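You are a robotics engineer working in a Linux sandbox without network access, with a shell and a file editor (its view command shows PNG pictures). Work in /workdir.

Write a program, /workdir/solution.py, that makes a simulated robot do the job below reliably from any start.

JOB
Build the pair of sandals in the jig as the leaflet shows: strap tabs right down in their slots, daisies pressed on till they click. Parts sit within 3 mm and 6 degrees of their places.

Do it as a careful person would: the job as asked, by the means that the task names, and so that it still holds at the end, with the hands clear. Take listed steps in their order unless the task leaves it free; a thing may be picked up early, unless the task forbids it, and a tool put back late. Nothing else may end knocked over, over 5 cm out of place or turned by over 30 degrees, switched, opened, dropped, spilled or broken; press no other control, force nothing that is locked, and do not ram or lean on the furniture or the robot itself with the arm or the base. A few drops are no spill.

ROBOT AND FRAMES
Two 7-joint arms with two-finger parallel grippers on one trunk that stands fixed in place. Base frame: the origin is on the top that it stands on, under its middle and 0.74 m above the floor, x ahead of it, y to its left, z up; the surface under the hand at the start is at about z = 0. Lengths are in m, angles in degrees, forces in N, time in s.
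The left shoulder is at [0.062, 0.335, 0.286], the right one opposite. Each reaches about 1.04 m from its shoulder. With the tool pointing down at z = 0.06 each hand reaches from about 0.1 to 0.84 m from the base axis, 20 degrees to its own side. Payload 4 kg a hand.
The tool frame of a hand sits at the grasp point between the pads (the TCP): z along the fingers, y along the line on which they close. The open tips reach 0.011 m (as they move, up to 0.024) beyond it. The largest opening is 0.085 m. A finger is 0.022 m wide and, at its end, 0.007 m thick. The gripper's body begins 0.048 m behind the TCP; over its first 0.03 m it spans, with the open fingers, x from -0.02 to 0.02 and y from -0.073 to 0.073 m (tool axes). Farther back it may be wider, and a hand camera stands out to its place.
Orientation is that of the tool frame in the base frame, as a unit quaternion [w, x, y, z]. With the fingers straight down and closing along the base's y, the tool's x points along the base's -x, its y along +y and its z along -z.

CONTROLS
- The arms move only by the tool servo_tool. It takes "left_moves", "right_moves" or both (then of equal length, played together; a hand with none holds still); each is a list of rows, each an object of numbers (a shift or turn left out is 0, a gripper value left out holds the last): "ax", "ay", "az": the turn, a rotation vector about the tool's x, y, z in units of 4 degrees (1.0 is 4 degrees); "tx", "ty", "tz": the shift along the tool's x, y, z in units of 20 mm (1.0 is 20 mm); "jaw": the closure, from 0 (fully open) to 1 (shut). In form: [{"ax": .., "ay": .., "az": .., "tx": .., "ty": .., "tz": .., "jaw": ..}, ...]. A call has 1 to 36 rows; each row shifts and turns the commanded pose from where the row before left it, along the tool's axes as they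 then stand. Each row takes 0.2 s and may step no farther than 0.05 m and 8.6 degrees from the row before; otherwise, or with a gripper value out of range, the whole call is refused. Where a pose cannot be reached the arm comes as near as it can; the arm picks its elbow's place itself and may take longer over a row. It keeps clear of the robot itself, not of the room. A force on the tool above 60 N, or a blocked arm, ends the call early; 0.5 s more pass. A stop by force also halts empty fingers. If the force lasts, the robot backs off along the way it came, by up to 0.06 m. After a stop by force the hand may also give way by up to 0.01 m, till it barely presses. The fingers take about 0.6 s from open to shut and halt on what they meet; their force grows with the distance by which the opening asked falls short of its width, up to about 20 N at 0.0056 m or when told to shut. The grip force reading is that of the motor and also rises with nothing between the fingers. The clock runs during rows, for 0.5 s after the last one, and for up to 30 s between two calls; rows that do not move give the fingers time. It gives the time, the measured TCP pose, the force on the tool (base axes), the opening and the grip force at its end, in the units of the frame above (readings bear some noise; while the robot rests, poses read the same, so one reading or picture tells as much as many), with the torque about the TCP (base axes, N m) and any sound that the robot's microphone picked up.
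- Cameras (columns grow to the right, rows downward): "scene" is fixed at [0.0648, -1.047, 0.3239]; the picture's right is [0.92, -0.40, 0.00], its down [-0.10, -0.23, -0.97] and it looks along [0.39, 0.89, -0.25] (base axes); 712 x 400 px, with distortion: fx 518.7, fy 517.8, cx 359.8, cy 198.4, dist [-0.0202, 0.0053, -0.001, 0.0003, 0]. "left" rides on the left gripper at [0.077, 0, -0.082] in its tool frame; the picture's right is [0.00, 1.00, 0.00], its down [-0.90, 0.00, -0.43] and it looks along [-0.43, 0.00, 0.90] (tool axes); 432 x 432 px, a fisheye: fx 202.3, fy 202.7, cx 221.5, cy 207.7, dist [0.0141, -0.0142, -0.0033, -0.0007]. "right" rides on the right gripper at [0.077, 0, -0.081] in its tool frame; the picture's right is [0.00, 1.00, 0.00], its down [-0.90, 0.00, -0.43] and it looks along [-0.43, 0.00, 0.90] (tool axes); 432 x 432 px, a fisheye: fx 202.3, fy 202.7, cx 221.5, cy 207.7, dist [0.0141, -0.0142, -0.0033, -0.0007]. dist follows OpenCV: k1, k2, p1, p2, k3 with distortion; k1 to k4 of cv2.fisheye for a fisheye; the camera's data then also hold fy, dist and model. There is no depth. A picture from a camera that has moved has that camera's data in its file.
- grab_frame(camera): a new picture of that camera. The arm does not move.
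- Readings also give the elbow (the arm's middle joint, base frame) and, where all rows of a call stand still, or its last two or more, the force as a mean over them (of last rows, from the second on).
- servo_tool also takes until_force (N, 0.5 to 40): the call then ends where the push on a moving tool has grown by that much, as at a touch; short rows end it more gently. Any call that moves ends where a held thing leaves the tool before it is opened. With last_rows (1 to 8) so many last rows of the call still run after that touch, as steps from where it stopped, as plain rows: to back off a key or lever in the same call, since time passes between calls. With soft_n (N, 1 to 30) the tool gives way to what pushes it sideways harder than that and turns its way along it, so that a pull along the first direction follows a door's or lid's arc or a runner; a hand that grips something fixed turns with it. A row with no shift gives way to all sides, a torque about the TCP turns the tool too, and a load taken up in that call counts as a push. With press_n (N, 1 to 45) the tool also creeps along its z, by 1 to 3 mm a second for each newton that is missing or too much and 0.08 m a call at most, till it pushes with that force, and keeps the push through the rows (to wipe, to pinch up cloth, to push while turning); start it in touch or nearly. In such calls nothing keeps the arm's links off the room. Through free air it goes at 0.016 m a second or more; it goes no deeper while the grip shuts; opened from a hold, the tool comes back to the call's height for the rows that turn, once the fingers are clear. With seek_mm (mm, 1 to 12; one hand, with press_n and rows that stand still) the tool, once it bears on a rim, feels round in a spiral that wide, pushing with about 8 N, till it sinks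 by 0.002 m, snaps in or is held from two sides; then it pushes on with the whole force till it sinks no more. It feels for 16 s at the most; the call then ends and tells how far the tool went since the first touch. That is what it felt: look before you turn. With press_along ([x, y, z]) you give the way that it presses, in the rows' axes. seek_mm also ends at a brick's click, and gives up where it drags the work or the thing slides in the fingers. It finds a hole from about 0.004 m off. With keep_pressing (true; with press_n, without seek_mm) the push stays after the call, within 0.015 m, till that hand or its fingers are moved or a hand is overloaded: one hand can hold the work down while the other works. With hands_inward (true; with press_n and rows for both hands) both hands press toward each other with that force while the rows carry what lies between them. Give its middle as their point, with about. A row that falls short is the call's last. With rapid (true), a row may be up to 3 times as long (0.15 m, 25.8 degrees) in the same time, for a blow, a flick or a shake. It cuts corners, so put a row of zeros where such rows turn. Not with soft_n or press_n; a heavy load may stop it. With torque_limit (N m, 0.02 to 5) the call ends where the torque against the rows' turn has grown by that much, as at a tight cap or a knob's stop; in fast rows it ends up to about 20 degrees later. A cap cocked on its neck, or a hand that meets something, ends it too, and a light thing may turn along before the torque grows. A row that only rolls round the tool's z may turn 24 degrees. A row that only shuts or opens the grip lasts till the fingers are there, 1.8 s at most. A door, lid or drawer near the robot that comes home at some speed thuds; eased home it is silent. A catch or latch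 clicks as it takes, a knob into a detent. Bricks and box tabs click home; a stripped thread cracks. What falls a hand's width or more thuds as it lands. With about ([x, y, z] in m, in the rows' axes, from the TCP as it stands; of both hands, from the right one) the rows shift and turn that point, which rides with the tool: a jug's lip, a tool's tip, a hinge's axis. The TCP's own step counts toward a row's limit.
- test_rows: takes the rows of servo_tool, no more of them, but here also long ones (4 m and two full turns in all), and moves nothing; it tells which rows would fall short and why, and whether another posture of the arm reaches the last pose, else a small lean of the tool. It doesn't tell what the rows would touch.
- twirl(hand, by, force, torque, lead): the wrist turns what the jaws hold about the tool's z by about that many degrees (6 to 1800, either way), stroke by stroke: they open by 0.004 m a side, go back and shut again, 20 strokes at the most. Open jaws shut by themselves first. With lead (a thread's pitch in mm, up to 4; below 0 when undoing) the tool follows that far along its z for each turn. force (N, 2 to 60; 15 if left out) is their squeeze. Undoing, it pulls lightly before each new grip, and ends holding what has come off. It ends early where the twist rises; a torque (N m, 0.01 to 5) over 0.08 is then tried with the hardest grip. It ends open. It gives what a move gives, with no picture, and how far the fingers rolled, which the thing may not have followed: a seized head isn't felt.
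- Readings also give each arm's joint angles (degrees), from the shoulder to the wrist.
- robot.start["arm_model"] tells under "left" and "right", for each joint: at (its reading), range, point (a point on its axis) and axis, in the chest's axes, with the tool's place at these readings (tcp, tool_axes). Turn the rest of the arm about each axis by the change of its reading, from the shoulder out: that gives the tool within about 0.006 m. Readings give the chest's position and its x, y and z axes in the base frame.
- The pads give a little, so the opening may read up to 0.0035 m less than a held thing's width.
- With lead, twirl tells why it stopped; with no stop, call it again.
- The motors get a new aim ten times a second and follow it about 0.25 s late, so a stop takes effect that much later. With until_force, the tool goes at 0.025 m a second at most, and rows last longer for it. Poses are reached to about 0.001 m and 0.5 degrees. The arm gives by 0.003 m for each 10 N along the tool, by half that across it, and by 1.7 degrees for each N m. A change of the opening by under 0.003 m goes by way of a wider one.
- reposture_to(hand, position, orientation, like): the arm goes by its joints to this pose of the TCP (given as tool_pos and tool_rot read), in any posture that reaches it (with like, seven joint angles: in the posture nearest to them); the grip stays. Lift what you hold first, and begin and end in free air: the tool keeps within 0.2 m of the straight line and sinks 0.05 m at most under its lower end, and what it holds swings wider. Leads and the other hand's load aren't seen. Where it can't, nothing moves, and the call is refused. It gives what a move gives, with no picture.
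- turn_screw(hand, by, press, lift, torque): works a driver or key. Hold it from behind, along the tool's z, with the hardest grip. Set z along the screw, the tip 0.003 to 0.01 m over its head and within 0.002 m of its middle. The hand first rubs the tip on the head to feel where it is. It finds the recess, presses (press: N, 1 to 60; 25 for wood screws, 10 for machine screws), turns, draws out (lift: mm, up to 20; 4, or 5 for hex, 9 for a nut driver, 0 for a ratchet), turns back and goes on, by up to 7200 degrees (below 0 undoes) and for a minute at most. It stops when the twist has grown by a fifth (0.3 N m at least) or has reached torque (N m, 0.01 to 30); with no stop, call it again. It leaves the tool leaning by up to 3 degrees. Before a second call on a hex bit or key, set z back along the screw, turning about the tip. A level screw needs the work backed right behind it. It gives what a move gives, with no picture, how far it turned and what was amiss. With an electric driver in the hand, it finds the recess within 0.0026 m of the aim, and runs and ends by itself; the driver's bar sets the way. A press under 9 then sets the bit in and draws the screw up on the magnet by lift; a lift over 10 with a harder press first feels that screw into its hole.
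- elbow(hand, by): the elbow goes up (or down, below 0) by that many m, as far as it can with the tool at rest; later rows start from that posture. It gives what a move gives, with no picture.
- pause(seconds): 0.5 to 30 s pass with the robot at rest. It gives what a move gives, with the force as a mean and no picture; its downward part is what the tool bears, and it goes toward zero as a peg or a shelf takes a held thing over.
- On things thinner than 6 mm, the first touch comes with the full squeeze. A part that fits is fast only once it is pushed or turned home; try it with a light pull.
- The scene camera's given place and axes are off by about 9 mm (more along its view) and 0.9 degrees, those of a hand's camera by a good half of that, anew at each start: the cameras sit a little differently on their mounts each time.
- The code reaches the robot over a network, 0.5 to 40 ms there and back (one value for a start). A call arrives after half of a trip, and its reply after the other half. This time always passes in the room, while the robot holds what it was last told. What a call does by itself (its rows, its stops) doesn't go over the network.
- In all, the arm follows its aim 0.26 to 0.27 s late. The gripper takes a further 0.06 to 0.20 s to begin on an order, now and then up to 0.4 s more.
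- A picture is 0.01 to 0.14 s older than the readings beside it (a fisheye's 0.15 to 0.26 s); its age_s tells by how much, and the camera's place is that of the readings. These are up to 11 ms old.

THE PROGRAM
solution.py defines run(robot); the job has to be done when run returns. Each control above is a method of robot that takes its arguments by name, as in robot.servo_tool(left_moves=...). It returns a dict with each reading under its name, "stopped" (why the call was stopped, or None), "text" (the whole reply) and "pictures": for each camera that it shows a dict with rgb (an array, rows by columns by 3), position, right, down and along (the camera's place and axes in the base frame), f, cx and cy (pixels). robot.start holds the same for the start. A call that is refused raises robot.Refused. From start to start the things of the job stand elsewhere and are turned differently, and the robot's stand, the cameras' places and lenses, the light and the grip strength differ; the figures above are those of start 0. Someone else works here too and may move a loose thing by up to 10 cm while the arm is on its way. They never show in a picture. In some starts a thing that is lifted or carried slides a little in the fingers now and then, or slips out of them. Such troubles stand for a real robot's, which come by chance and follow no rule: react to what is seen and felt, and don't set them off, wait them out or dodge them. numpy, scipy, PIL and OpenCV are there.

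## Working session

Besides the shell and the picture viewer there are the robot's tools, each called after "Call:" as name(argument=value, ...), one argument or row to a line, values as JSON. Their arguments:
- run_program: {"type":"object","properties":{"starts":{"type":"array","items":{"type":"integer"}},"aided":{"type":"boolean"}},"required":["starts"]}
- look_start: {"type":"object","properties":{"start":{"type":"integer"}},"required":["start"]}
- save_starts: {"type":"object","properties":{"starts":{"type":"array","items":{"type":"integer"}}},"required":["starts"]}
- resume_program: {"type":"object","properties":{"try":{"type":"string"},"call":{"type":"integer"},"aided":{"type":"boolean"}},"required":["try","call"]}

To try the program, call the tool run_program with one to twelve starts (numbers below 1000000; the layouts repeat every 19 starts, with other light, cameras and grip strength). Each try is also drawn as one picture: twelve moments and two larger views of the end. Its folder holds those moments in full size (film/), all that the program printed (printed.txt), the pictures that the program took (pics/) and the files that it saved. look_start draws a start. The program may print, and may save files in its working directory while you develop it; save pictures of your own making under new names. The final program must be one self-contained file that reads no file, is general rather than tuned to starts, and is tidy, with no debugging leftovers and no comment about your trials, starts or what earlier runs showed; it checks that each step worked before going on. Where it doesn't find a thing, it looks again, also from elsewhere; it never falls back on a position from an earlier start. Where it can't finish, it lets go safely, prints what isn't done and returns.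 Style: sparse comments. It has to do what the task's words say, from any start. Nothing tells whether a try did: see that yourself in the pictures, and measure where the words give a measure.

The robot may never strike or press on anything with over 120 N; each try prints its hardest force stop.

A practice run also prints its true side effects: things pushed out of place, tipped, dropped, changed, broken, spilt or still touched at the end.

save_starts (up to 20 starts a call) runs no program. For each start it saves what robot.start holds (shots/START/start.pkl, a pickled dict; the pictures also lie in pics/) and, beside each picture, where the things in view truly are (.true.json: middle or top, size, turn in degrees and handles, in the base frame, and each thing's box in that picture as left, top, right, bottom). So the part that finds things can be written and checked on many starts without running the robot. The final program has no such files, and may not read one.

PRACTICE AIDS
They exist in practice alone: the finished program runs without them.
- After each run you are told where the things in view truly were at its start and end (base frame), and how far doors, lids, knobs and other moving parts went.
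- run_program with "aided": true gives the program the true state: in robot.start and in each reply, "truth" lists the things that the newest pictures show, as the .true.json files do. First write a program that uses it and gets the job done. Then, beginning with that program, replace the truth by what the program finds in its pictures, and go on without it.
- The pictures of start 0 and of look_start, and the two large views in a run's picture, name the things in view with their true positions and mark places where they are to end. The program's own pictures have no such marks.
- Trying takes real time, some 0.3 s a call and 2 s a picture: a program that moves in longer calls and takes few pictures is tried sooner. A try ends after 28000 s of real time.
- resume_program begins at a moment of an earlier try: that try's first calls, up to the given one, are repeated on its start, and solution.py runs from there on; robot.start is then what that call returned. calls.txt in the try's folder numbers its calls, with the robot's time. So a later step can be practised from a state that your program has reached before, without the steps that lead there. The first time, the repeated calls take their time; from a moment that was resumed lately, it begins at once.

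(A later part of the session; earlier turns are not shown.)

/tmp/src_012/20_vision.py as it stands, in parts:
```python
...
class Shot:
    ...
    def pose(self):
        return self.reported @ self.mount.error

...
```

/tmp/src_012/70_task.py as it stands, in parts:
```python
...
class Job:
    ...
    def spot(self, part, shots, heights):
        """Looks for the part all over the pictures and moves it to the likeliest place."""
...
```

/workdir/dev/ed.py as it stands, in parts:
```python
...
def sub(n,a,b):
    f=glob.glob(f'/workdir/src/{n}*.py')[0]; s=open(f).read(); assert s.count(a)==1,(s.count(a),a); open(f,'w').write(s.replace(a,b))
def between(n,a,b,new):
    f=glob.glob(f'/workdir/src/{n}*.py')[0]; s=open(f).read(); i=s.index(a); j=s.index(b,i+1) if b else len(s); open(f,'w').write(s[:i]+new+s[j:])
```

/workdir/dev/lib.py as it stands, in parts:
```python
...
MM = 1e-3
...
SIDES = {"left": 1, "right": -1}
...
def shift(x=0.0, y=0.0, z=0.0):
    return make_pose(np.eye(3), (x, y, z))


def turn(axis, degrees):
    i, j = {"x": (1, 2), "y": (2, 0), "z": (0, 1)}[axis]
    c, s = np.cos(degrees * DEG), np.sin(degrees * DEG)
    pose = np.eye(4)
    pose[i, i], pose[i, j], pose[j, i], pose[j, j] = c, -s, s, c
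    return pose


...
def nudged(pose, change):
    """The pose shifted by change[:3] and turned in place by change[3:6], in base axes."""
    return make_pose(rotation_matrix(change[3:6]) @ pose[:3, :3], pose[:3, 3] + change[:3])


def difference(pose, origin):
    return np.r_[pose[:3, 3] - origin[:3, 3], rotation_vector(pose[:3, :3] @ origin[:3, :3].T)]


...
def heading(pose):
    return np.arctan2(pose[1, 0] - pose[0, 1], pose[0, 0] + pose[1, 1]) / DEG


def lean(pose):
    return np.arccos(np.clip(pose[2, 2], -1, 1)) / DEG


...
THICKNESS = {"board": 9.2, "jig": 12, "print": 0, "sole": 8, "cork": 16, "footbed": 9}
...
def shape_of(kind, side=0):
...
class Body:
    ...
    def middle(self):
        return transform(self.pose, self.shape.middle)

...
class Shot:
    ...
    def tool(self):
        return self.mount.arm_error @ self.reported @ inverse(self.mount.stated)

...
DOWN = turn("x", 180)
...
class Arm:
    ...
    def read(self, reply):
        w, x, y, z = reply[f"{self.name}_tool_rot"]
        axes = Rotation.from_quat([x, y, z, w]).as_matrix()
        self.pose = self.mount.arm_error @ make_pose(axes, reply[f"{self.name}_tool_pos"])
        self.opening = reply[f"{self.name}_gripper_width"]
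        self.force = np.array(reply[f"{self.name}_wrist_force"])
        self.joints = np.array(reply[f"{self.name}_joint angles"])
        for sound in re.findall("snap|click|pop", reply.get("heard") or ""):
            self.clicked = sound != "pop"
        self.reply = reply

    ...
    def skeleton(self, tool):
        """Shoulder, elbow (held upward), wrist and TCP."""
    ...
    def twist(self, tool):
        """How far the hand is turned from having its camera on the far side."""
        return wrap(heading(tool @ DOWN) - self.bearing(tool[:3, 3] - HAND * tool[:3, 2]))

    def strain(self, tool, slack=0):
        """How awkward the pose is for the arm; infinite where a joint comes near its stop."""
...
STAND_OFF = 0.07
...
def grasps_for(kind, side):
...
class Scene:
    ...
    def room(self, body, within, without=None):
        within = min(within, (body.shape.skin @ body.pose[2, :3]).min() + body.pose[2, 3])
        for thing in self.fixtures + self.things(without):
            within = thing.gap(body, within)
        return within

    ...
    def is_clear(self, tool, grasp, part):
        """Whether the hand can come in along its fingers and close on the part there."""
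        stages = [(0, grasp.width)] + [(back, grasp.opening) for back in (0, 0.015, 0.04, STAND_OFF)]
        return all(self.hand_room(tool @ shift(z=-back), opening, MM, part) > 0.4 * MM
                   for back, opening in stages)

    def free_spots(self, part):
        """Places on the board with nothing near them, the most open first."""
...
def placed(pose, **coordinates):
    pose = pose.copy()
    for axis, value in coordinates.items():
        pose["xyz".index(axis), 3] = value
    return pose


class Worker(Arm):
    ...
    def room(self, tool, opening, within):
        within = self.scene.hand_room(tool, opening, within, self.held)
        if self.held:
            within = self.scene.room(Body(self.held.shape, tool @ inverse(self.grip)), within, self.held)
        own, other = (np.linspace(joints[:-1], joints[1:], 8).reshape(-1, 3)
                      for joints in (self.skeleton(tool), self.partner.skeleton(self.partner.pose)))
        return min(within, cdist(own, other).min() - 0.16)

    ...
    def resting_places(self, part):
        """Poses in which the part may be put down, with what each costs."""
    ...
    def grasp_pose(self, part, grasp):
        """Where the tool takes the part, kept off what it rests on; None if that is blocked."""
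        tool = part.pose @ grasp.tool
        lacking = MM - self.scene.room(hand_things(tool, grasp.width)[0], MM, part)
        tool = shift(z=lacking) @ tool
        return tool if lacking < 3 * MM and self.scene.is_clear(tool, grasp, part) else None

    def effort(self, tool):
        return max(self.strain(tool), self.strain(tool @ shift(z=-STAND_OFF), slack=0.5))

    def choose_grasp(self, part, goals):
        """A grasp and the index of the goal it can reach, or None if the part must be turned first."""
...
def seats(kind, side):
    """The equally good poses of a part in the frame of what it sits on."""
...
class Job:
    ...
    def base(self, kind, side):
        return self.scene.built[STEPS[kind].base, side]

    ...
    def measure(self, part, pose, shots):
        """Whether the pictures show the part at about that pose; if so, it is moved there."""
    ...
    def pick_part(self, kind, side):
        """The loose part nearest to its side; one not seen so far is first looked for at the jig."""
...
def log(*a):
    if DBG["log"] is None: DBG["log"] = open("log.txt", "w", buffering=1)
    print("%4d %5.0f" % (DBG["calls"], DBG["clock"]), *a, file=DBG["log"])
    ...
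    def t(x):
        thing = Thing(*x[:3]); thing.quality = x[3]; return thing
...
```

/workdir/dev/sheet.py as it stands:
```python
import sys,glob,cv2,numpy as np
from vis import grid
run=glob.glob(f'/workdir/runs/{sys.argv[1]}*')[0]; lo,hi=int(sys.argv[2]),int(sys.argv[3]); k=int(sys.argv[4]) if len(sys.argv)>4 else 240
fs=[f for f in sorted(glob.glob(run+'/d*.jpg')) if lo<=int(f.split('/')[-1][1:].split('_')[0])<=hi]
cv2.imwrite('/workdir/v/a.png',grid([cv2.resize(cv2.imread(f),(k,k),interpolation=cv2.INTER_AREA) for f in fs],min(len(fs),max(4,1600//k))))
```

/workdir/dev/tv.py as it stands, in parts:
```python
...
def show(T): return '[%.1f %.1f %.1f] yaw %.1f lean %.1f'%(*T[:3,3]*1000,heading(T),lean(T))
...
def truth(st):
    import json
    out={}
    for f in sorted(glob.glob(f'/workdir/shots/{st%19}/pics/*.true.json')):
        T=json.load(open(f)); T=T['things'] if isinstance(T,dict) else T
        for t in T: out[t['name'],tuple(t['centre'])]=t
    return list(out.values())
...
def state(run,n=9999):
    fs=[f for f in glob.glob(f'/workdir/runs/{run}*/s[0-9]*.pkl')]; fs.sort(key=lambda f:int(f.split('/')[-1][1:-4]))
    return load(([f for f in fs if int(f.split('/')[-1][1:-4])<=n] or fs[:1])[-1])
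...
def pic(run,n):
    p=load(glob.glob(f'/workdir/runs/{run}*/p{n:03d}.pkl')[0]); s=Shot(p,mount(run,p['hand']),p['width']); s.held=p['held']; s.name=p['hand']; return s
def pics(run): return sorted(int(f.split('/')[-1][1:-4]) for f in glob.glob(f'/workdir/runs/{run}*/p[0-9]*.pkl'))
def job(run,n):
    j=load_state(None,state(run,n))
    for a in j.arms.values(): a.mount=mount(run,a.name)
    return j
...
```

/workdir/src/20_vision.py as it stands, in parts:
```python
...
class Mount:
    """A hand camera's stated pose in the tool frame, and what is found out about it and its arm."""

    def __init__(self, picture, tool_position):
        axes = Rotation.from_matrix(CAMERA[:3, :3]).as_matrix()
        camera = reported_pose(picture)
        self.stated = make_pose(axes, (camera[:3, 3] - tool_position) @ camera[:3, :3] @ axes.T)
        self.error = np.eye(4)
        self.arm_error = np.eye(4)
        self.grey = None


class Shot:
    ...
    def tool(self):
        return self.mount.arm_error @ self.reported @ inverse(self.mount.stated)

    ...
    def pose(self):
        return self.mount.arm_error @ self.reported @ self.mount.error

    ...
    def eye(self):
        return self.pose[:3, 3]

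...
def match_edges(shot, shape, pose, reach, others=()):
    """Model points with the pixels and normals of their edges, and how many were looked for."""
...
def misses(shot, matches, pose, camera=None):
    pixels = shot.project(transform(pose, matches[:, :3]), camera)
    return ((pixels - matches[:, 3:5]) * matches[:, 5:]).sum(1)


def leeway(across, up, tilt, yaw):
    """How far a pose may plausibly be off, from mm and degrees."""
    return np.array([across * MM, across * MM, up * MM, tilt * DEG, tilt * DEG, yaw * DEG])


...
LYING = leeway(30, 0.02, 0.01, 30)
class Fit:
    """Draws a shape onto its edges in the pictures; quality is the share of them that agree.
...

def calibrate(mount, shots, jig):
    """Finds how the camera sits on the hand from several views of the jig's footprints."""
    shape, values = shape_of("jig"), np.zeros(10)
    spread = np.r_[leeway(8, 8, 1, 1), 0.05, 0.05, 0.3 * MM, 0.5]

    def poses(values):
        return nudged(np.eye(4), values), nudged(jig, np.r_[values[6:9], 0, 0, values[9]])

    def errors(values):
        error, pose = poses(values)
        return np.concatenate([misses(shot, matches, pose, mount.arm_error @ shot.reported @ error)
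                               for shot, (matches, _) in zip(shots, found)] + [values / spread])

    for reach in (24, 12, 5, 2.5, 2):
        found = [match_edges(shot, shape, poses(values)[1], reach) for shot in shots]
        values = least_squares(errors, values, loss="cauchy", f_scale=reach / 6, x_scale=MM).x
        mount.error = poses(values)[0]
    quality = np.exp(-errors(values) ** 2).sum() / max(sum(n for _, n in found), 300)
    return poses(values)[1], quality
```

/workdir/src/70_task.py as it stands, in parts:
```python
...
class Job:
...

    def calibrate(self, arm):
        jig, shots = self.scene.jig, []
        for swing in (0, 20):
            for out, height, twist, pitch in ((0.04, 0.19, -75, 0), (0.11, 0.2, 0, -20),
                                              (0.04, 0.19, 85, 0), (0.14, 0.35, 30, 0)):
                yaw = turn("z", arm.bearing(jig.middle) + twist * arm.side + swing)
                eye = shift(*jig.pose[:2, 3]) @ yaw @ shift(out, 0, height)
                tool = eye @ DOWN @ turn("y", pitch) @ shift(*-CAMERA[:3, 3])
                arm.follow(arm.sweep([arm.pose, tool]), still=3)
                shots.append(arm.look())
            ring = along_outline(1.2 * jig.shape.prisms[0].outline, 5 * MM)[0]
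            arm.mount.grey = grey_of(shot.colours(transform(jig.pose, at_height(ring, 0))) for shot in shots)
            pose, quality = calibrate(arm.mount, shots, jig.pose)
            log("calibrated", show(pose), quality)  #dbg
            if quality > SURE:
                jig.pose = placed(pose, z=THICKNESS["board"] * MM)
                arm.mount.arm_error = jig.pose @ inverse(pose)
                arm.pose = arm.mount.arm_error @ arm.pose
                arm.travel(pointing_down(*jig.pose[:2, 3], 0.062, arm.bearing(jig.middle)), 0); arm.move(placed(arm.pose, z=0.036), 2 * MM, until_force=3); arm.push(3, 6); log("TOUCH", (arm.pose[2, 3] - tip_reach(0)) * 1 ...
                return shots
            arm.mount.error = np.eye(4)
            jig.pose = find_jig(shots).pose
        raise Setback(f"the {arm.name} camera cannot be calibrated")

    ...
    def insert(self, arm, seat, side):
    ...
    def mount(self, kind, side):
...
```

```bash
cd /workdir && for r in 38 40 47 50; do echo "## $r"; grep -E "=====|   at |SEEK|RETRY|seated" runs/015_start$r/log.txt | tr -s ' ' | awk '/=====/{printf "\n%s%s ",$4,$NF; n=0; next} / at /{n++; if(n<=2){s=$0; sub(/.* at /,"",s); sub(/\] \[.*/,"]",s); printf "%s ",s}; next} /SEEK/{printf "SEEK "} /RETRY/{printf "RETRY "} /seated/{s=$0; sub(/.* d /,"",s); printf "-> %s",s}'; echo; done
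```

```text
## 38

sole1 [-0.2 -0. 9. 0.1 0.2 0.1] [-1.3 -1.2 4.6 0.2 -0. -0. ] SEEK -> [-3.7 -0.1 0.1 0. 0.1 -0.7] q 0.85-> [-3.2 -0.3 0.3 -0. 0. -0.7] q 0.88-> [-0.6 0.9 -0.2 0. -0. 0.3] q 0.88
sole-1 [-0.5 0.6 10.7 -0.4 0.3 -0.2] [-0.5 0.5 4.3 -0.1 -0.1 -0.1] SEEK -> [-0.9 -1.7 -0. 0.1 0. 0.2] q 0.88
cork1 [-0.1 -1.1 22.9 -0.1 -0.3 -0.2] [-0.5 -0.9 18. -0.3 -0.3 -0.2] SEEK -> [-1.6 -0.5 0.6 -0.1 -0. -0.8] q 0.86
cork-1 [ 0.1 -1.6 21.1 0.1 0.1 -0.2] [ 0.7 -0.2 5.3 -0.1 -0.1 -0.1] SEEK -> [ 0.3 1.1 0.3 -0. 0. -0.5] q 0.88
footbed1 [0.2 0.5 6.9 0.2 0. 0.1] [ 0. -0.7 -0.4 -0.2 -0.1 0. ] -> [-0.8 0.6 -0. -0.1 -0. 0.3] q 0.86
footbed-1 [ 0.3 -0.1 6.1 0. -0.2 0.1] [ 0. 0.4 0. -0.1 0.4 0.1] -> [ 1.1 0.7 -0.1 -0. -0. 0.1] q 0.89
toe1 [-0.2 -0.3 15.6 0.2 0. 0.1] [ 0.8 -0.8 0.8 -0.1 0. 0. ] -> [-0.9 0.8 -0.4 0. -0. 0.2] q 0.86
toe-1 [ 0.3 0.2 16.6 0.1 0.1 0.2] [-0.1 1. 0.5 -0.1 -0. -0.2] -> [ 0.3 0.7 -0.2 -0. 0. 0.3] q 0.86
instep1 [ 0.4 -0.2 15.6 -0.1 -0.3 0. ] [ 0.7 -0.3 13.6 -0. -0.3 0. ] SEEK -> [-1.3 -0.9 -0.4 -0. 0.1 -0.1] q 0.82
instep-1 
## 40

sole1 [-0.3 -0.2 9.6 0.1 -0.4 0. ] [-0.1 -0.2 -0.6 -0.3 -0.1 0.1] -> [-0.3 -0.4 -0.1 -0. -0. 0.3] q 0.88
sole-1 [ 0.8 0.5 9.6 0.4 -0. 0.2] [ 0.8 0.3 -0.3 -0.3 0.1 0.1] -> [ 0.9 0.6 -0.2 0.1 -0. -0. ] q 0.88
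cork1 [-0.3 -0.4 21. 0.5 0. 0.1] [-0.1 -0.3 20.1 0.5 0. 0.1] SEEK -> [-0. 0.7 0.8 -0.1 -0. -0.1] q 0.86
cork-1 [-0.3 0.2 21.3 -0.3 0. 0.2] [-0.5 -0.6 0.4 -0.1 -0.1 0.1] -> [-0.9 -0.8 0.9 -0. -0. 0.1] q 0.86
footbed1 [ 0.6 -0.9 5.8 0.1 -0. 0.1] [-0.8 0.7 -0.5 0.2 -0.2 -0.4] -> [-0.9 -0.4 0.3 -0. -0. -0.1] q 0.78
footbed-1 [-0.2 -0.2 5.8 0. 0.1 -0.1] [ 0.1 -0.3 1.6 0. -0.1 -0.1] -> [-0.3 -1.4 0.7 -0. -0. -0.1] q 0.60
toe1 [-0.2 -0.2 15.5 -0.1 -0.1 -0.1] [-0.8 -0. -0. 0.2 0.3 -0.1] -> [-0.9 -1. -0.5 -0. -0. 0.3] q 0.88
toe-1 [ 0.1 -0.5 16.6 0. 0.1 0.1] [ 0.1 -0.7 -0.2 -0.2 -0.1 -0.4] -> [ 0.1 -0.3 -0.9 -0. -0. -0.1] q 0.88
instep1 [-0.2 -0.2 16.6 0.3 0.2 0.3] [ 0.1 0.4 -0.6 0.2 -0.2 -0.1] -> [-1.2 -0.4 -0.8 -0. 0. -0.1] q 0.88
instep-1 [-0.4 -0.2 16.1 0. 0.2 0.2] [ 0.4 -0. -1. -0.1 0.2 -0.2] -> [ 0.5 0.7 -1.2 -0. -0. -0.2] q 0.83
daisy1 [ 0. -0.4 6.5 -0.1 -0.2 0.1] [-0.4 -1. 3.9 -0.2 -0.1 0.1] SEEK -> [ 0.3 2.5 0.1 0. 0. -0.8] q 0.67
daisy-1 
## 47

sole1 [ 0.4 -0.9 9.2 -0. -0.3 0. ] [ 0. 0.4 -0.2 -0.4 0.1 0. ] -> [-1.1 -0.1 -0.5 -0. 0. 0.2] q 0.88
sole-1 [-0.1 0.3 9.9 -0.3 0.2 0.1] [ 0.2 -0.4 4.7 -0.3 0.2 0.1] SEEK -> [-0.6 2.2 -0.5 0. -0. -1.6] q 0.89
cork1 [ 0.2 0.1 22.7 0.2 0. 0.2] [-0.8 0. 2. 0.1 0.2 0.1] -> [-1.7 -0.5 1.1 -0.1 -0. 0.5] q 0.83
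cork-1 [-0.7 0.5 20.7 -0.5 0. 0.1] [-0.2 -0.3 1. -0. -0.2 0.1] -> [ 0.7 -0.8 0.2 -0. -0.1 0.1] q 0.90
footbed1 [ 1.7 -0.3 6.4 -0. 0.1 -0.1] [ 0.5 -0.5 2.6 -0. 0.1 -0. ] SEEK -> [-0.9 1.9 -0.5 0. -0. -0.9] q 0.79
footbed-1 [ 0.7 0.7 7.1 0.4 -0.3 0.3] [-0.3 1.7 5. 0.3 -0.4 0.3] SEEK -> [-0.9 -0.5 0.2 0. -0. 0.3] q 0.87
toe1 [ 0.3 -0.9 16.7 -0.4 0. -0.1] [ 1.1 0.8 4.1 0.1 -0.1 0.1] SEEK -> [-0.9 -1.2 -0.2 0. 0. -0.7] q 0.83
toe-1 [ 0.3 0.3 16.2 0.1 0.1 -0.2] [ 0.8 -1. 0.8 0.1 0.1 -0.2] -> [ 1.2 -1.6 0.7 -0. -0. -0.1] q 0.89
instep1 [ 0.2 -0. 15.6 0.2 -0.1 0.2] [ 1.7 0.8 0. 0.2 -0.1 0.3] -> [ 0.1 0.7 -0.5 0. 0. 0. ] q 0.77
instep-1 [ 0.2 0.3 15.6 0.1 -0. 0.2] [ 0.1 -0.3 0.3 0.1 -0. -0.3] -> [ 1.3 -0.6 0.5 0. 0. -0. ] q 0.85
daisy1 [-0.3 0.5 7.6 -0. 0. 0.1] [ 0.8 -0. -1. 0.1 -0. -0.3] -> [ 0.7 -0.1 0.2 0. -0. -1.2] q 0.69
daisy-1 [ 1. 0.9 6.8 0.3 -0.2 0.1] [ 0.9 0.4 4.3 0.3 -0.1 0. ] SEEK -> [ 1.1 2.2 -0.2 -0. 0. -1.3] q 0.67-> [ 1.1 -0. 0.4 -0. -0. 0.5] q 0.73-> [ 0.8 0.6 -0.3 -0. 0. 0.2] q 0.75-> [-0.2 0.3 -0.4 -0. 0. -0.6] q 0.69-> [ 1.5 2.1 0.5 0. -0. 1.2] q 0.84-> [ 1.3 1.4 -0.5 0. 0. 0.9] q 0.85-> [-0.3 0.1 -0.3 -0. 0. -1.7] q 0.69
## 50

sole1 [ 1. -0.2 9.8 -0.4 -0.3 -0. ] [ 0. 0.2 3.2 0.3 -0. -0. ] -> [-0. -0.4 -0.2 0. 0. 0. ] q 0.80
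sole-1 [ 0.2 -0.7 10.7 -0.3 0. 0.2] [ 0.3 0.2 0.1 -0.1 0.4 0.3] -> [-0.5 0.5 0.4 -0. -0.1 0.2] q 0.86
cork1 [ 0.1 -0.1 22.6 -0.1 0.3 0.1] [ 0.8 0.4 2.5 -0.1 -0.2 0.1] -> [ 0.1 0.7 0. 0. 0. -0. ] q 0.84
cork-1 [ 0.7 -0.7 20.9 -0. 0.1 -0. ] [ 0.8 -0.3 20.4 -0. 0.1 -0. ] SEEK -> [-0.4 0.3 -0.1 0. -0.1 0.6] q 0.86
footbed1 [-0.8 -0.6 5.1 0.3 -0.1 -0. ] [ 0.3 -0.6 4.2 0.2 -0.3 0.1] SEEK -> [ 2.8 0.5 0.5 -0.1 -0.1 -0.7] q 0.87-> [ 2.5 0.4 -0.3 0. -0.1 -0.7] q 0.87
footbed-1 [ 0.2 0.1 5.8 -0.3 0.4 0.3] [ 0. 0.4 -0.2 -0.1 -0.1 0.4] -> [-0.1 0.4 -0.6 -0. -0.1 -0.4] q 0.87
toe1 [-0.5 0.5 16.2 0.3 0. 0.2] [-1. 0.3 1.2 0.2 0. 0.2] -> [-0.7 -0.7 1.1 -0. -0. 0.8] q 0.79
toe-1 [ 0.1 0.4 16.4 -0.1 0.1 -0. ] [ 0.5 0.5 1.9 0.2 0.1 -0. ] -> [-0.1 0.9 0.3 0. -0. 0.1] q 0.78
instep1 [-0.7 -0.2 15.4 0.2 0.1 -0.2] [ 0.2 0.4 14.8 0.2 0.1 -0.2] SEEK -> [-0.6 -1.2 1. -0. 0. -0.1] q 0.81
instep-1 [ 0.1 0.2 16.1 -0.3 -0.2 0. ] [ 0.6 0.1 0.8 0.2 -0.1 0. ] -> [-0.6 0.4 0.1 0. 0. -0. ] q 0.79
daisy1 [-0.3 -0.1 7.5 0.2 -0. -0. ] [-0.2 0.2 4.1 -0.3 0.2 -0.1] SEEK -> [-1.3 0.3 -0.2 -0. 0. 0.2] q 0.70
daisy-1 [ 0.3 -0.3 5.9 -0.2 -0.2 0.2] [-0.1 -0.9 0.6 -0.2 -0.2 0.2] -> [ 0.1 -0.5 0.4 -0. 0. -0.4] q 0.68-> [-2.3 0.4 1. -0. -0. -1.4] q 0.77-> [-1.3 -0.1 -0. -0. 0. -1.2] q 0.73-> [-0. -0. -0.3 0. 0. 0.8] q 0.69-> [ 0. 0.1 0.5 -0. -0. -0.2] q 0.70-> [-0.4 0.7 -0. -0. -0.1 0.4] q 0.83-> [ 0.1 0.6 -0.4 -0. -0. 0.7] q 0.66
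```

View /workdir/runs/015_start47/film.png

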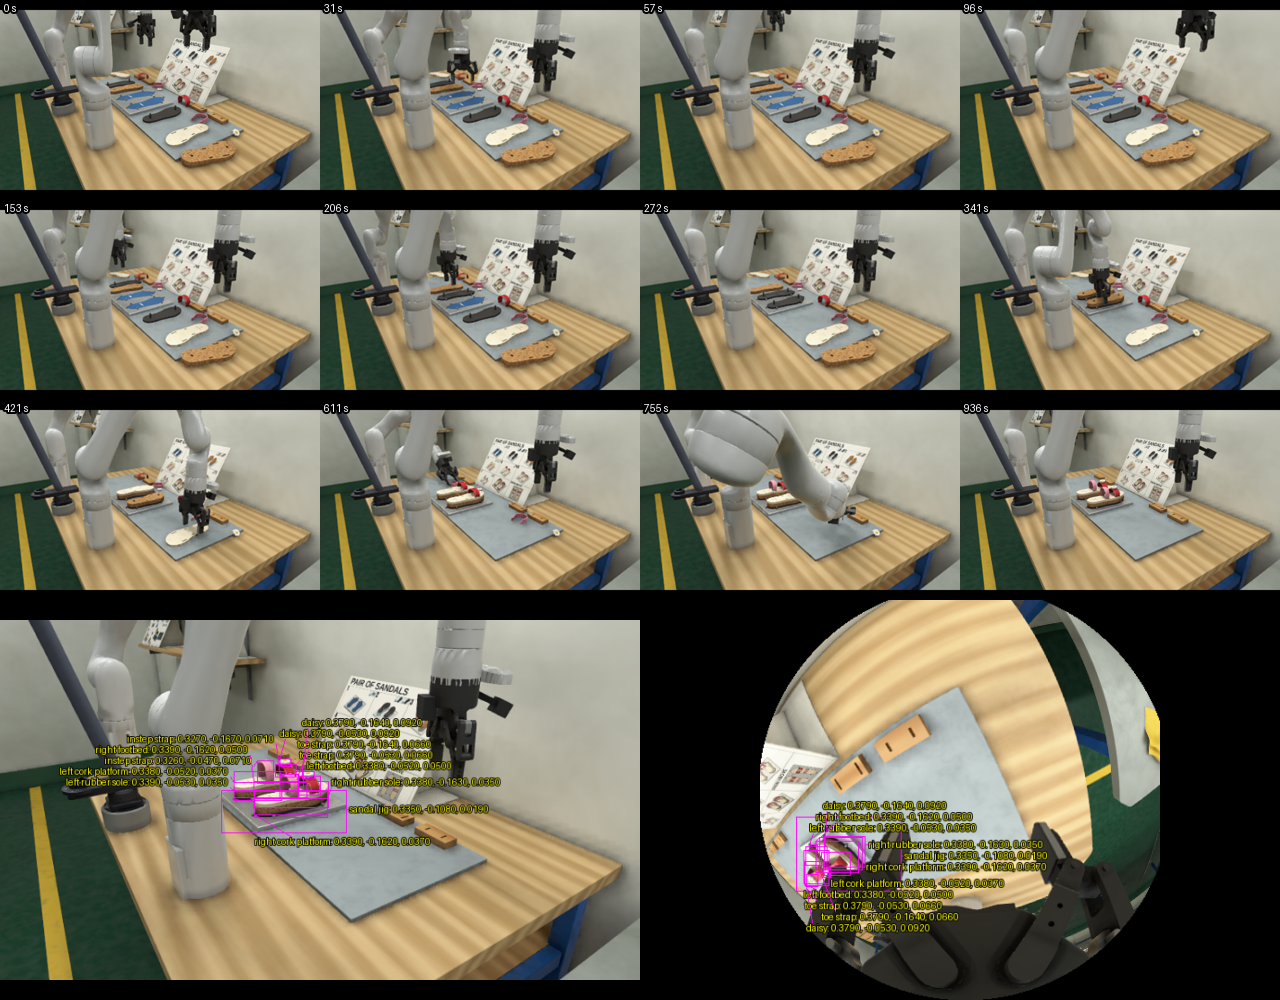

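```bash
cd /workdir && cat dev/ed.py && python3 - <<'E'
import sys;sys.path.insert(0,'dev')
from ed import *
sub('20','''"""A hand camera's stated pose in the tool frame, and what is found out about it and its arm."""''','''"""A hand camera's stated pose in the tool frame, the error of that, and its colour cast."""''')
sub('20','''        self.arm_error = np.eye(4)
''','')
sub('20','return self.mount.arm_error @ self.reported @ inverse','return self.reported @ inverse')
sub('20','return self.mount.arm_error @ self.reported @ self.mount.error','return self.reported @ self.mount.error')
s=open('src/20_vision.py').read()
s=s[:s.index('def calibrate')]+'''def calibrate(mount, shots, jig):
    """Finds how the camera sits on the hand from several views of the jig's footprints."""
    shape, values = shape_of("jig"), np.zeros(9)
    spread = np.r_[leeway(8, 8, 1, 1), 0.05, 0.05, 0.5]

    def poses(values):
        return nudged(np.eye(4), values), nudged(jig, np.r_[values[6:8], 0, 0, 0, values[8]])

    def errors(values):
        error, pose = poses(values)
        return np.concatenate([misses(shot, matches, pose, shot.reported @ error)
                               for shot, (matches, _) in zip(shots, found)] + [values / spread])

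    for reach in (24, 12, 5, 2.5, 2):
        found = [match_edges(shot, shape, poses(values)[1], reach) for shot in shots]
        values = least_squares(errors, values, loss="cauchy", f_scale=reach / 6, x_scale=MM).x
        mount.error = poses(values)[0]
    quality = np.exp(-errors(values) ** 2).sum() / max(sum(n for _, n in found), 300)
    return poses(values)[1], quality
'''
open('src/20_vision.py','w').write(s)
sub('40','self.pose = self.mount.arm_error @ make_pose','self.pose = make_pose')
between('70','                jig.pose = placed(pose, z=THICKNESS','                return shots\n','                jig.pose = pose\n')
E
grep -n -A6 'if quality > SURE' src/70_task.py; ./build.sh; python3 - <<'E'
import sys;sys.path.insert(0,'/workdir/dev')
from tv import *
for run in ['013_start26','013_start40','015_start38','015_start39','015_start40','015_start47','015_start50']:
    S=state(run,0); J=[t for t in truth(int(run[9:])) if 'jig' in t['name']][0]
    print(run,J['centre'],J.get('yaw',J.get('turn')))
    P=[pic(run,n) for n in pics(run) if 8<n<60]
    for h in SIDES:
        sh=[s for s in P if s.name==h][:4]; m=sh[0].mount; old=m.error.copy(); m.error=np.eye(4)
        T,q=calibrate(m,sh,S['jig'][1])
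        each=[difference(Fit(shape_of('jig'),[s],T,LYING,(2,2)).pose,T)[[0,1,5]]*[1e3,1e3,57] for s in sh]
        print('  ',h[0],'%.2f %.2f %.2f'%(*T[:2,3]*1e3,heading(T)),'%.2f'%q,'dcam',m.stated[:3,:3]@(m.error-old)[:3,3]*1e3,'each',np.abs(each).max(0))
E
```

```text
import glob
def sub(n,a,b):
    f=glob.glob(f'/workdir/src/{n}*.py')[0]; s=open(f).read(); assert s.count(a)==1,(s.count(a),a); open(f,'w').write(s.replace(a,b))
def between(n,a,b,new):
    f=glob.glob(f'/workdir/src/{n}*.py')[0]; s=open(f).read(); i=s.index(a); j=s.index(b,i+1) if b else len(s); open(f,'w').write(s[:i]+new+s[j:])
93:            if quality > SURE:
94-                jig.pose = pose
95-                return shots
96-            arm.mount.error = np.eye(4)
97-            jig.pose = find_jig(shots).pose
98-        raise Setback(f"the {arm.name} camera cannot be calibrated")
99-
013_start26 [0.336, -0.11, 0.019] -90.0
   l 338.57 -109.97 0.11 0.95 dcam [-0.07 -0.09 -0.32] each [0.08 0.03 0.04]
   r 339.26 -109.34 0.25 0.93 dcam [-0.  0. -0.] each [0.15 0.05 0.11]
013_start40 [0.286, -0.11, 0.019] -90.0
   l 289.06 -110.33 0.15 0.87 dcam [-0.42 -0.54 -1.92] each [0.33 0.31 0.09]
   r 289.24 -109.54 0.23 0.95 dcam [-0. -0. -0.] each [0.13 0.03 0.03]
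015_start38 [0.286, -0.11, 0.019] -90.0
   l 288.54 -109.37 0.35 0.95 dcam [-0.23 -0.17 -0.83] each [0.26 0.12 0.05]
   r 289.25 -109.91 0.15 0.96 dcam [ 0.   -0.01  0.03] each [0.22 0.02 0.03]
015_start39 [0.336, -0.01, 0.019] -90.0
   l 338.80 -9.59 0.21 0.95 dcam [-0.03 -0.03 -0.13] each [0.08 0.02 0.05]
   r 339.69 -9.81 0.15 0.95 dcam [ 0.06 -0.09  0.38] each [0.25 0.07 0.05]
015_start40 [0.286, -0.11, 0.019] -90.0
   l 288.94 -110.40 0.23 0.89 dcam [-0.06 -0.1  -0.37] each [0.12 0.08 0.04]
   r 289.10 -109.68 0.09 0.94 dcam [-0.11  0.15 -0.64] each [0.26 0.12 0.03]
015_start47 [0.336, -0.11, 0.019] -90.0
   l 338.56 -109.98 0.31 0.92 dcam [-0.1  -0.07 -0.35] each [0.15 0.06 0.1 ]
   r 339.46 -109.91 0.08 0.96 dcam [-0.01  0.01 -0.03] each [0.11 0.02 0.03]
015_start50 [0.241, -0.097, 0.019] 88.0
   l 237.94 -96.89 177.81 0.95 dcam [-0.13 -0.09 -0.51] each [0.13 0.07 0.07]
   r 238.75 -96.91 177.56 0.94 dcam [ 0.12 -0.16  0.62] each [0.24 0.07 0.07]
```

```bash
cd /workdir && ./L 015_start38 498 552; python3 dev/sheet.py 015_start38 500 530
```

```text
 498 703 seated rise 0.4 instep strap [271.8 -49.6 40.1] yaw 0.4 lean 0.1 d [-1.3 -0.9 -0.4 -0. 0.1 -0.1] q 0.82
 498 703 ===== instep strap -1
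 506 712 locate instep strap [496.2 -499.4 10.4] yaw 20.7 lean 89.3 d [ -0.2 -0.4 -5.4 -166.1 -60.5 4.3] q 0.77
 506 712 grasp cost 8.7 tilt 14->15 open 70 None
 509 716 hover instep strap [496.3 -499.2 10.4] yaw 20.9 lean 89.4 d [ 0.1 0.2 0. -0.1 0. 0.2] q 0.72
 512 722 width 0.0526 0.05221342614461812 off -0.5 -0.8
 514 723 grip [-0.2 -0.3 0.4 -0.3 0.2 0.3] q 0.80
 515 723 grip [-0.1 -0.1 0.1 -0.2 -0.1 0.1] q 0.79
 518 726 grip [-0.2 -0.3 -0.2 0.1 -0.3 0.3] q 0.79
 520 729 . right 6 {'until_force': 2.5} err 4.1 0.4 [ 286. -310.7 35.3] F [-0.1 -0.6 1.2] w 52.6 stopped in row 4: touch
 528 736 locate instep strap [247.9 -324.1 19.5] yaw 19.7 lean 89.4 d [ 0.5 -0. -0.2 0.5 -0.3 -0.1] q 0.77
 528 736 grasp cost 8.7 tilt 14->15 open 70 None
 531 739 hover instep strap [248.4 -324.1 19.5] yaw 20.0 lean 89.4 d [ 0.4 -0. 0. -0. -0. 0.2] q 0.76
 534 745 width 0.0528 0.05221342614461812 off -0.7 0.3
 536 747 grip [-1.3 -0.5 0.8 -0.1 -0.3 0.5] q 0.74
 537 747 grip [-0.1 -0. 0. -0.1 -0.1 0. ] q 0.76
 540 748 grip [-0. -0.1 -0. -0. 0. 0.2] q 0.76
 542 751 . right 8 {'until_force': 2.5} err 3.7 0.3 [ 284.8 -311.5 34.6] F [ 0.3 -0.6 0.3] w 52.8 stopped in row 5: touch
 550 758 locate instep strap [246.5 -325.6 19.6] yaw 20.5 lean 89.3 d [ 0.7 -0.3 -0. 0.1 -0.6 0.4] q 0.77
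 550 758 grasp cost 8.7 tilt 14->15 open 70 None
```

View /workdir/v/a.png

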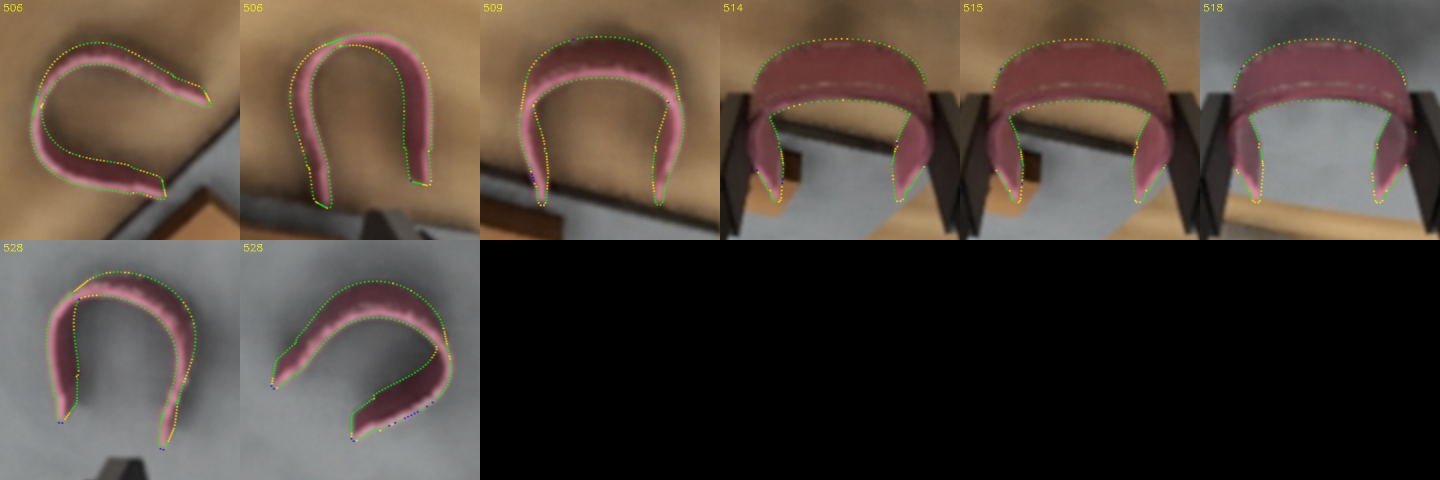

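```bash
cd /workdir && cat > /tmp/t.py <<'E'
import sys;sys.path.insert(0,'/workdir/dev')
from tv import *
run='015_start38'; j=job(run,528); arm=j.arms[-1]; part=j.pick_part('instep strap',-1)
sh=[pic(run,n) for n in pics(run) if 522<n<=528]
g=shift(.248,-.324,.0195)@turn('z',20)@turn('y',90)
print(j.measure(part,g,sh))
print(show(j.scene.board.pose), [(t.kind,t.middle.round(3)) for t in j.scene.loose])
sp=j.scene.free_spots(part); sp=sorted(sp,key=lambda spot: arm.side * spot[1] < arm.side * j.scene.jig.pose[1, 3]); print(np.array(sp[:12:3]))
R=list(arm.resting_places(part))
for i,g in enumerate(grasps_for(part.kind,0)):
    e=arm.effort(part.pose@g.tool)
    if np.isfinite(e) and i%2==0 and lean(g.tool@DOWN)<71:
        up=sorted([(arm.effort(p@g.tool),k) for k,(c,p) in enumerate(R) if c==0])
        print(i,'%.1f tilt %.0f -> %.0f'%(e,lean(part.pose@g.tool@DOWN),lean(g.tool@DOWN)),arm.grasp_pose(part,g) is not None,[('%.1f'%c,j.scene.is_clear(R[k][1]@g.tool,g,part)) for c,k in up[:3]])
E
python3 /tmp/t.py; ./L 015_start39 352 384;  ./L 015_start40 556 618
```

```text
locate instep strap [247.9 -324.1 19.5] yaw 19.7 lean 89.4 d [-0.1 -0.1 -0.   0.3 -0.5 -0.4] q 0.76
True
[323.9 -74.0 -0.0] yaw 0.2 lean 0.0 [('instep strap', array([ 0.28, -0.31,  0.02])), ('daisy', array([ 0.45, -0.06,  0.01])), ('daisy', array([0.46, 0.17, 0.01]))]
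[[ 0.28 -0.43  0.01]
 [ 0.27 -0.39  0.01]
 [ 0.27 -0.35  0.01]
 [ 0.27 -0.31  0.01]]
28 0.0 tilt 29 -> 60 True [('inf', False), ('inf', True), ('inf', True)]
32 0.0 tilt 44 -> 45 True [('inf', False), ('inf', True), ('inf', True)]
36 0.2 tilt 59 -> 30 False [('1.2', True), ('1.3', True), ('1.4', True)]
 352 475 seated rise 0.6 toe strap [381.2 -65.2 41.1] yaw -179.5 lean 0.0 d [ 0.6 0.3 0.6 -0. -0. 0.2] q 0.88
 352 475 ===== instep strap 1
 360 485 locate instep strap [652.2 223.7 61.5] yaw -118.6 lean 175.2 d [-0.6 -0.4 -0.5 0.1 1.7 0.9] q 0.69
 360 485 grasp cost 9.8 tilt 46->45 open 70 None
 363 498 . left UNWIND err 0.2 0.2 [420.1 228.6 219.9] F [0.4 0.5 0.4] w 84.8 
 364 498 SETBACK the left hand has no clear way
 370 504 locate instep strap [652.1 223.9 62.3] yaw -117.7 lean 174.7 d [-0.1 0.3 0.8 -0.1 -0.4 -0.9] q 0.62
 370 504 grasp cost 9.8 tilt 46->45 open 70 None
 373 516 . left UNWIND err 0.6 0.3 [419.5 228.6 219.6] F [-1. 0.7 0.3] w 84.8 
 374 517 SETBACK the left hand has no clear way
 377 522 . right ELBOW err 0.0 0.0 [ 429.8 -518.7 201.9] F [ 0.7 0.4 -0.4] w 85.1 right hand out of reach, approached as far as the arm can: row 1
 383 534 locate instep strap [653.1 223.7 62.1] yaw -104.0 lean 174.1 d [ 1. -0.2 -0.2 0.4 -0.8 0.5] q 0.79
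 383 534 SETBACK the right hand cannot get at the instep strap
 556 747 seated rise 0.1 daisy [329.1 -54.9 86.5] yaw 22.1 lean 0.0 d [ 0.3 2.5 0.1 0. 0. -0.8] q 0.67
 556 747 ===== daisy -1
 564 758 locate daisy [426.4 -323.5 8.8] yaw 44.3 lean 0.0 d [-0.3 0.7 0. 2.3 0.5 0.4] q 0.84
 564 758 SETBACK the right hand cannot get at the daisy
 571 766 locate daisy [426.2 -323.3 8.5] yaw 43.8 lean 0.0 d [-0.2 0.2 -0.3 0. -0. -0.5] q 0.83
 571 766 SETBACK the right hand cannot get at the daisy
 580 778 locate daisy [426.0 -324.2 9.0] yaw 43.5 lean 0.0 d [-0.2 -0.9 0.5 -0. -0. -0.2] q 0.78
 580 778 SETBACK the left hand cannot get at the daisy
 589 791 locate daisy [426.3 -323.5 8.5] yaw 43.3 lean 0.0 d [ 0.3 0.7 -0.4 -0. 0. -0.3] q 0.81
 589 791 SETBACK the right hand cannot get at the daisy
 596 799 locate daisy [426.2 -323.4 8.9] yaw 43.2 lean 0.0 d [-0.1 0.1 0.3 0. 0. -0.1] q 0.84
 596 799 SETBACK the right hand cannot get at the daisy
 605 811 locate daisy [425.7 -324.6 9.9] yaw 44.5 lean 0.0 d [-0.5 -1.2 1. -0. -0. 1.2] q 0.79
 605 811 grasp cost 7.2 tilt 60->60 open 35 None
 608 818 hover daisy [425.3 -324.0 9.9] yaw 44.6 lean 0.1 d [-0.4 0.7 0. -0. -0.1 0.2] q 0.91
 610 822 . left 3 {'until_force': 5} err 1.1 0.3 [ 411.4 -317.5 32. ] F [-1.5 -0.9 0.6] w 35.6 stopped in row 3: touch
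 610 822 SETBACK the fingers cannot get round the daisy
 612 826 . left ELBOW err 0.0 0.0 [ 355.8 -292.8 67.5] F [-0.8 -0.9 -0.7] w 35.6 left hand out of reach, approached as far as the arm can: row 1
 615 841 . left UNWIND err 0.7 0.2 [419.9 -19.7 220.6] F [ 0.2 -1.1 -0.8] w 35.6 
```

```bash
cd /workdir && cat > /tmp/t.py <<'E'
import sys;sys.path.insert(0,'/workdir/dev')
from tv import *
print([(t['centre'],t.get('yaw')) for t in truth(40) if 'daisy' in t['name']])
run='015_start39'; j=job(run,360); arm=j.arms[1]; part=j.pick_part('instep strap',1); arm.partner.pose=arm.partner.rest
sh=[pic(run,n) for n in pics(run) if 353<n<=360]
print(j.measure(part,part.pose,sh)); arm.pose=sh[-1].tool
print([(t.kind,show(t.pose)) for t in (j.scene.leaflet,*j.scene.fixtures)])
g,i=arm.choose_grasp(part,[j.base('instep strap',1).pose@s for s in seats('instep strap',1)])
goal=part.pose@g.tool@shift(z=-STAND_OFF); print(goal, arm.twist(goal), arm.skeleton(goal))
for b in (0,.02,.05,.1): print(b,arm.room(goal@shift(z=-b),.085,.05),arm.room(goal@shift(z=-b),g.opening,.05),arm.strain(goal@shift(z=-b),1),'up',arm.room(shift(z=b)@goal,.085,.05),arm.strain(shift(z=b)@goal,1))
cv2.imwrite('v/a.png',np.hstack([s.rgb[...,::-1] for s in sh+[pic(run,383)]]))
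for run,n in (('015_start38',238),('015_start40',194),('015_start50',196),('015_start50',656),('015_start38',178)):
    print(run); import os; os.system(f"awk '$1>={n-3} && $1<={n+1}' runs/{run}/log.txt | tr -s ' ' | cut -c1-150")
E
python3 -u /tmp/t.py
```

```text
[([0.461, -0.043, 0.014], 140.0), ([0.426, -0.324, 0.014], 89.0)]
locate instep strap [652.2 223.7 61.3] yaw -118.1 lean 175.2 d [-0.6 -0.4 -0.6  0.1  1.7  0.9] q 0.69
True
[('leaflet', '[645.0 -10.0 0.0] yaw 0.0 lean 0.0'), ('trunk', '[0.0 0.0 0.0] yaw 0.0 lean 0.0'), ('wall', '[749.5 -8.0 0.0] yaw 0.1 lean 0.0')]
grasp cost 9.8 tilt 46->45 open 70 None
[[ 0.19  0.98 -0.07  0.66]
 [ 0.68 -0.18 -0.71  0.29]
 [-0.71  0.08 -0.7   0.08]
 [ 0.    0.    0.    1.  ]] 61.54444127107922 [[0.06 0.33 0.29]
 [0.43 0.43 0.46]
 [0.69 0.51 0.29]
 [0.66 0.29 0.08]]
0 0.00954836940556215 0.010567087509636707 0.1641127394265653 up 0.00954836940556215 0.1641127394265653
0.02 0.008027116532510103 0.009045834636584659 0.17844358167189595 up 0.009547799838973591 0.16449135687529698
0.05 0.005745237222931974 0.006763955327006531 0.29969378353355813 up 0.009546945489090752 0.16911058428822007
0.1 0.0019421050403019098 0.002960823144376466 1.1532147785146845 up 0.009545521572619352 0.2174562562825797
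015_start38
 235 366 grip [-0.5 -0.1 -0. 0.5 0.2 0. ] q 0.73
 236 373 . right 6 {'until_force': 10} err 3.9 0.1 [ 272.5 -555.2 201. ] F [-0.5 0. -0.8] J [-30 8 19 120 -3 53 39] w 57.2 
 237 374 . right 3 err 0.1 0.1 [ 272.5 -555.1 201. ] F [ 0. -0.4 -1.1] J [-30 8 19 120 -3 53 39] w 57.2 
 238 377 . right UNWIND err 0.6 0.2 [ 419.6 -555.1 219.6] F [ 0.4 -0.1 -0.6] J [-32 20 1 98 -1 61 1] w 57.2 
 239 378 . right 2 err 0.2 0.0 [ 419.4 -555.2 219.7] F [ 0.3 -0.1 0.5] J [-32 20 1 98 -1 61 1] w 57.2 
 239 378 SETBACK the right hand has no clear way
015_start40
 191 289 grip [ 0.1 0.4 -0.2 0.5 0. 0.3] q 0.82
 192 296 . right 6 {'until_force': 10} err 2.2 0.1 [ 362. -584.4 199.8] F [-0.2 -1.2 -0.3] J [-42 23 5 100 -9 64 65] w 56.8 
 193 297 . right 3 err 0.1 0.0 [ 362. -584.3 199.7] F [0.7 0.1 0.2] J [-42 23 5 100 -9 64 65] w 56.8 
 194 301 . right UNWIND err 1.0 0.3 [ 420.1 -584.5 220.9] F [-0.5 0.4 -0.3] J [-35 22 0 95 0 63 1] w 56.8 
 195 302 . right 2 err 0.4 0.1 [ 419.9 -584.6 220.6] F [ 0. 0.1 -0.4] J [-35 23 0 95 0 63 1] w 56.8 
 195 302 SETBACK the right hand has no clear way
015_start50
 193 326 . right ELBOW err 0.0 0.0 [266.4 79.3 54.3] F [1.1 0.3 0.1] J [ 50 41 -19 103 19 38 102] w 56.7 right hand out of reach, approached as far as
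 194 334 . right 6 {'until_force': 10} err 2.1 0.0 [264.6 80.2 199.6] F [-0.6 0.1 0. ] J [ 47 28 -24 94 12 61 108] w 56.7 
 195 335 . right 3 err 0.1 0.0 [264.6 80.1 199.5] F [-0.6 -0.3 -0.5] J [ 47 28 -24 94 12 61 108] w 56.7 
 196 341 . right UNWIND err 0.7 0.1 [420.3 19.7 219.4] F [0.1 0.9 0.5] J [44 30 0 82 0 68 0] w 56.7 
 197 342 . right 2 err 0.1 0.0 [420.3 19.8 219.4] F [-0.1 -0.4 -0.6] J [44 30 0 82 0 68 0] w 56.7 
 197 342 SETBACK the right hand has no clear way
015_start50
 653 944 . left ELBOW err 0.0 0.0 [451.4 147.3 148.8] F [ 0.1 0.3 -0.9] J [ 56 34 22 100 14 56 -115] w 85.0 left hand out of reach, approached as far 
 654 947 . left 4 {'until_force': 10} err 1.8 0.2 [452.4 146.2 199. ] F [-0.6 -0.2 -0.2] J [ 57 29 23 96 15 64 -112] w 85.0 
 655 948 . left 3 err 1.8 0.2 [418.8 146.9 197.9] F [ 0.3 -0.7 -0.5] J [ 60 26 23 101 15 63 -116] w 85.0 
 656 955 . left UNWIND err 0.6 0.3 [419.9 146.3 220.6] F [ 0.4 -0.3 1.3] J [ 26 18 -1 102 0 60 0] w 85.0 
 657 956 . left 2 err 0.2 0.0 [419.9 146.3 220.8] F [-0.3 0. 0.2] J [ 26 18 -1 102 0 60 -1] w 85.0 
 657 956 SETBACK the left hand has no clear way
015_start38
 175 292 seated rise 0.1 sole [286.2 -166.3 21.1] yaw 0.3 lean 0.1 d [-0.9 -1.7 -0. 0.1 0. 0.2] q 0.88
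 175 292 ===== cork 1
 176 296 . right 4 {'until_force': 10} err 3.9 0.1 [ 212.1 -128. 202.4] F [0.2 0.6 0.3] J [ 40 1 -13 127 0 51 13] w 85.4 
 177 297 . right 3 err 0.1 0.0 [ 212. -128. 202.3] F [ 0.2 -1. -1.3] J [ 40 1 -13 127 0 51 13] w 85.4 
 178 299 . right UNWIND err 0.7 0.4 [ 420.2 -128.5 219.6] F [ 0.1 0. -0.6] J [ 29 19 -1 100 0 61 0] w 85.4 
 179 300 . right 2 err 0.7 0.5 [ 419.7 -128. 219.7] F [-0.7 1.1 -0.4] J [ 29 19 -1 100 0 61 0] w 85.4 [ WARN:0@1.666] global loadsave.cpp:1063 imwrite_ Unsupported depth image for selected encoder is fallbacked to CV_8U.
```

View /workdir/v/a.png

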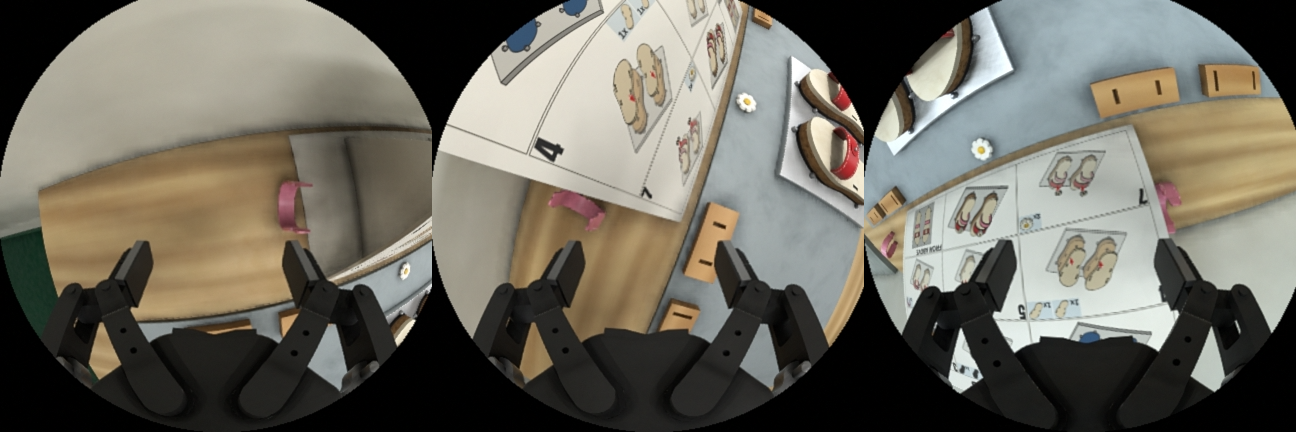

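```bash
cd /workdir && ls -t v | head -60 | tr '\n' ' '; echo; ls runs/003_start0/pics runs/002_start1/pics | tr '\n' ' ' | sed 's/[0-9a-z_]*\.json//g'; ls runs/004_start0/*.pkl runs/005_start4/*.pkl | xargs -n1 basename | tr '\n' ' '
```

```text
a.png b.png 
runs/002_start1/pics:  000_left.png  000_right.png  000_scene.png  runs/003_start0/pics:  000_left.png  000_right.png  000_scene.png  002_left.png  004_right.png  008_right.png  010_right.png  013_right.png  015_right.png  017_right.png  020_right.png  022_right.png  024_right.png  027_right.png  029_right.png daisy0.pkl daisy1.pkl inst0.pkl inst1.pkl inst2.pkl jig_left0.pkl jig_left1.pkl jig_left2.pkl jig_left3.pkl jig_left4.pkl jig_left5.pkl jig_left6.pkl jig_left7.pkl jig_right0.pkl jig_right1.pkl jig_right2.pkl jig_right3.pkl jig_right4.pkl jig_right5.pkl jig_right6.pkl jig_right7.pkl lbed0.pkl lbed1.pkl lbed2.pkl lbed4.pkl lbed5.pkl lbed6.pkl lying0.pkl lying1.pkl lying2.pkl lying3.pkl rcork0.pkl rcork1.pkl rcork2.pkl rcork4.pkl rcork5.pkl rcork6.pkl rsole0.pkl rsole1.pkl rsole2.pkl rsole3.pkl rsole4.pkl rsole5.pkl rsole6.pkl toe0.pkl toe1.pkl toe2.pkl toe3.pkl toe4.pkl toe5.pkl g_back0.25.pkl g_back0.5.pkl g_back0.75.pkl g_back0.pkl g_back1.pkl g_own0.25.pkl g_own0.5.pkl g_own0.75.pkl g_own0.pkl g_own1.pkl g_side.pkl g_side1.pkl jig_left0.pkl jig_left1.pkl jig_left2.pkl jig_left3.pkl jig_right0.pkl jig_right1.pkl jig_right2.pkl jig_right3.pkl lying0.pkl lying1.pkl lying2.pkl lying3.pkl wall0.pkl wall1.pkl 
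```

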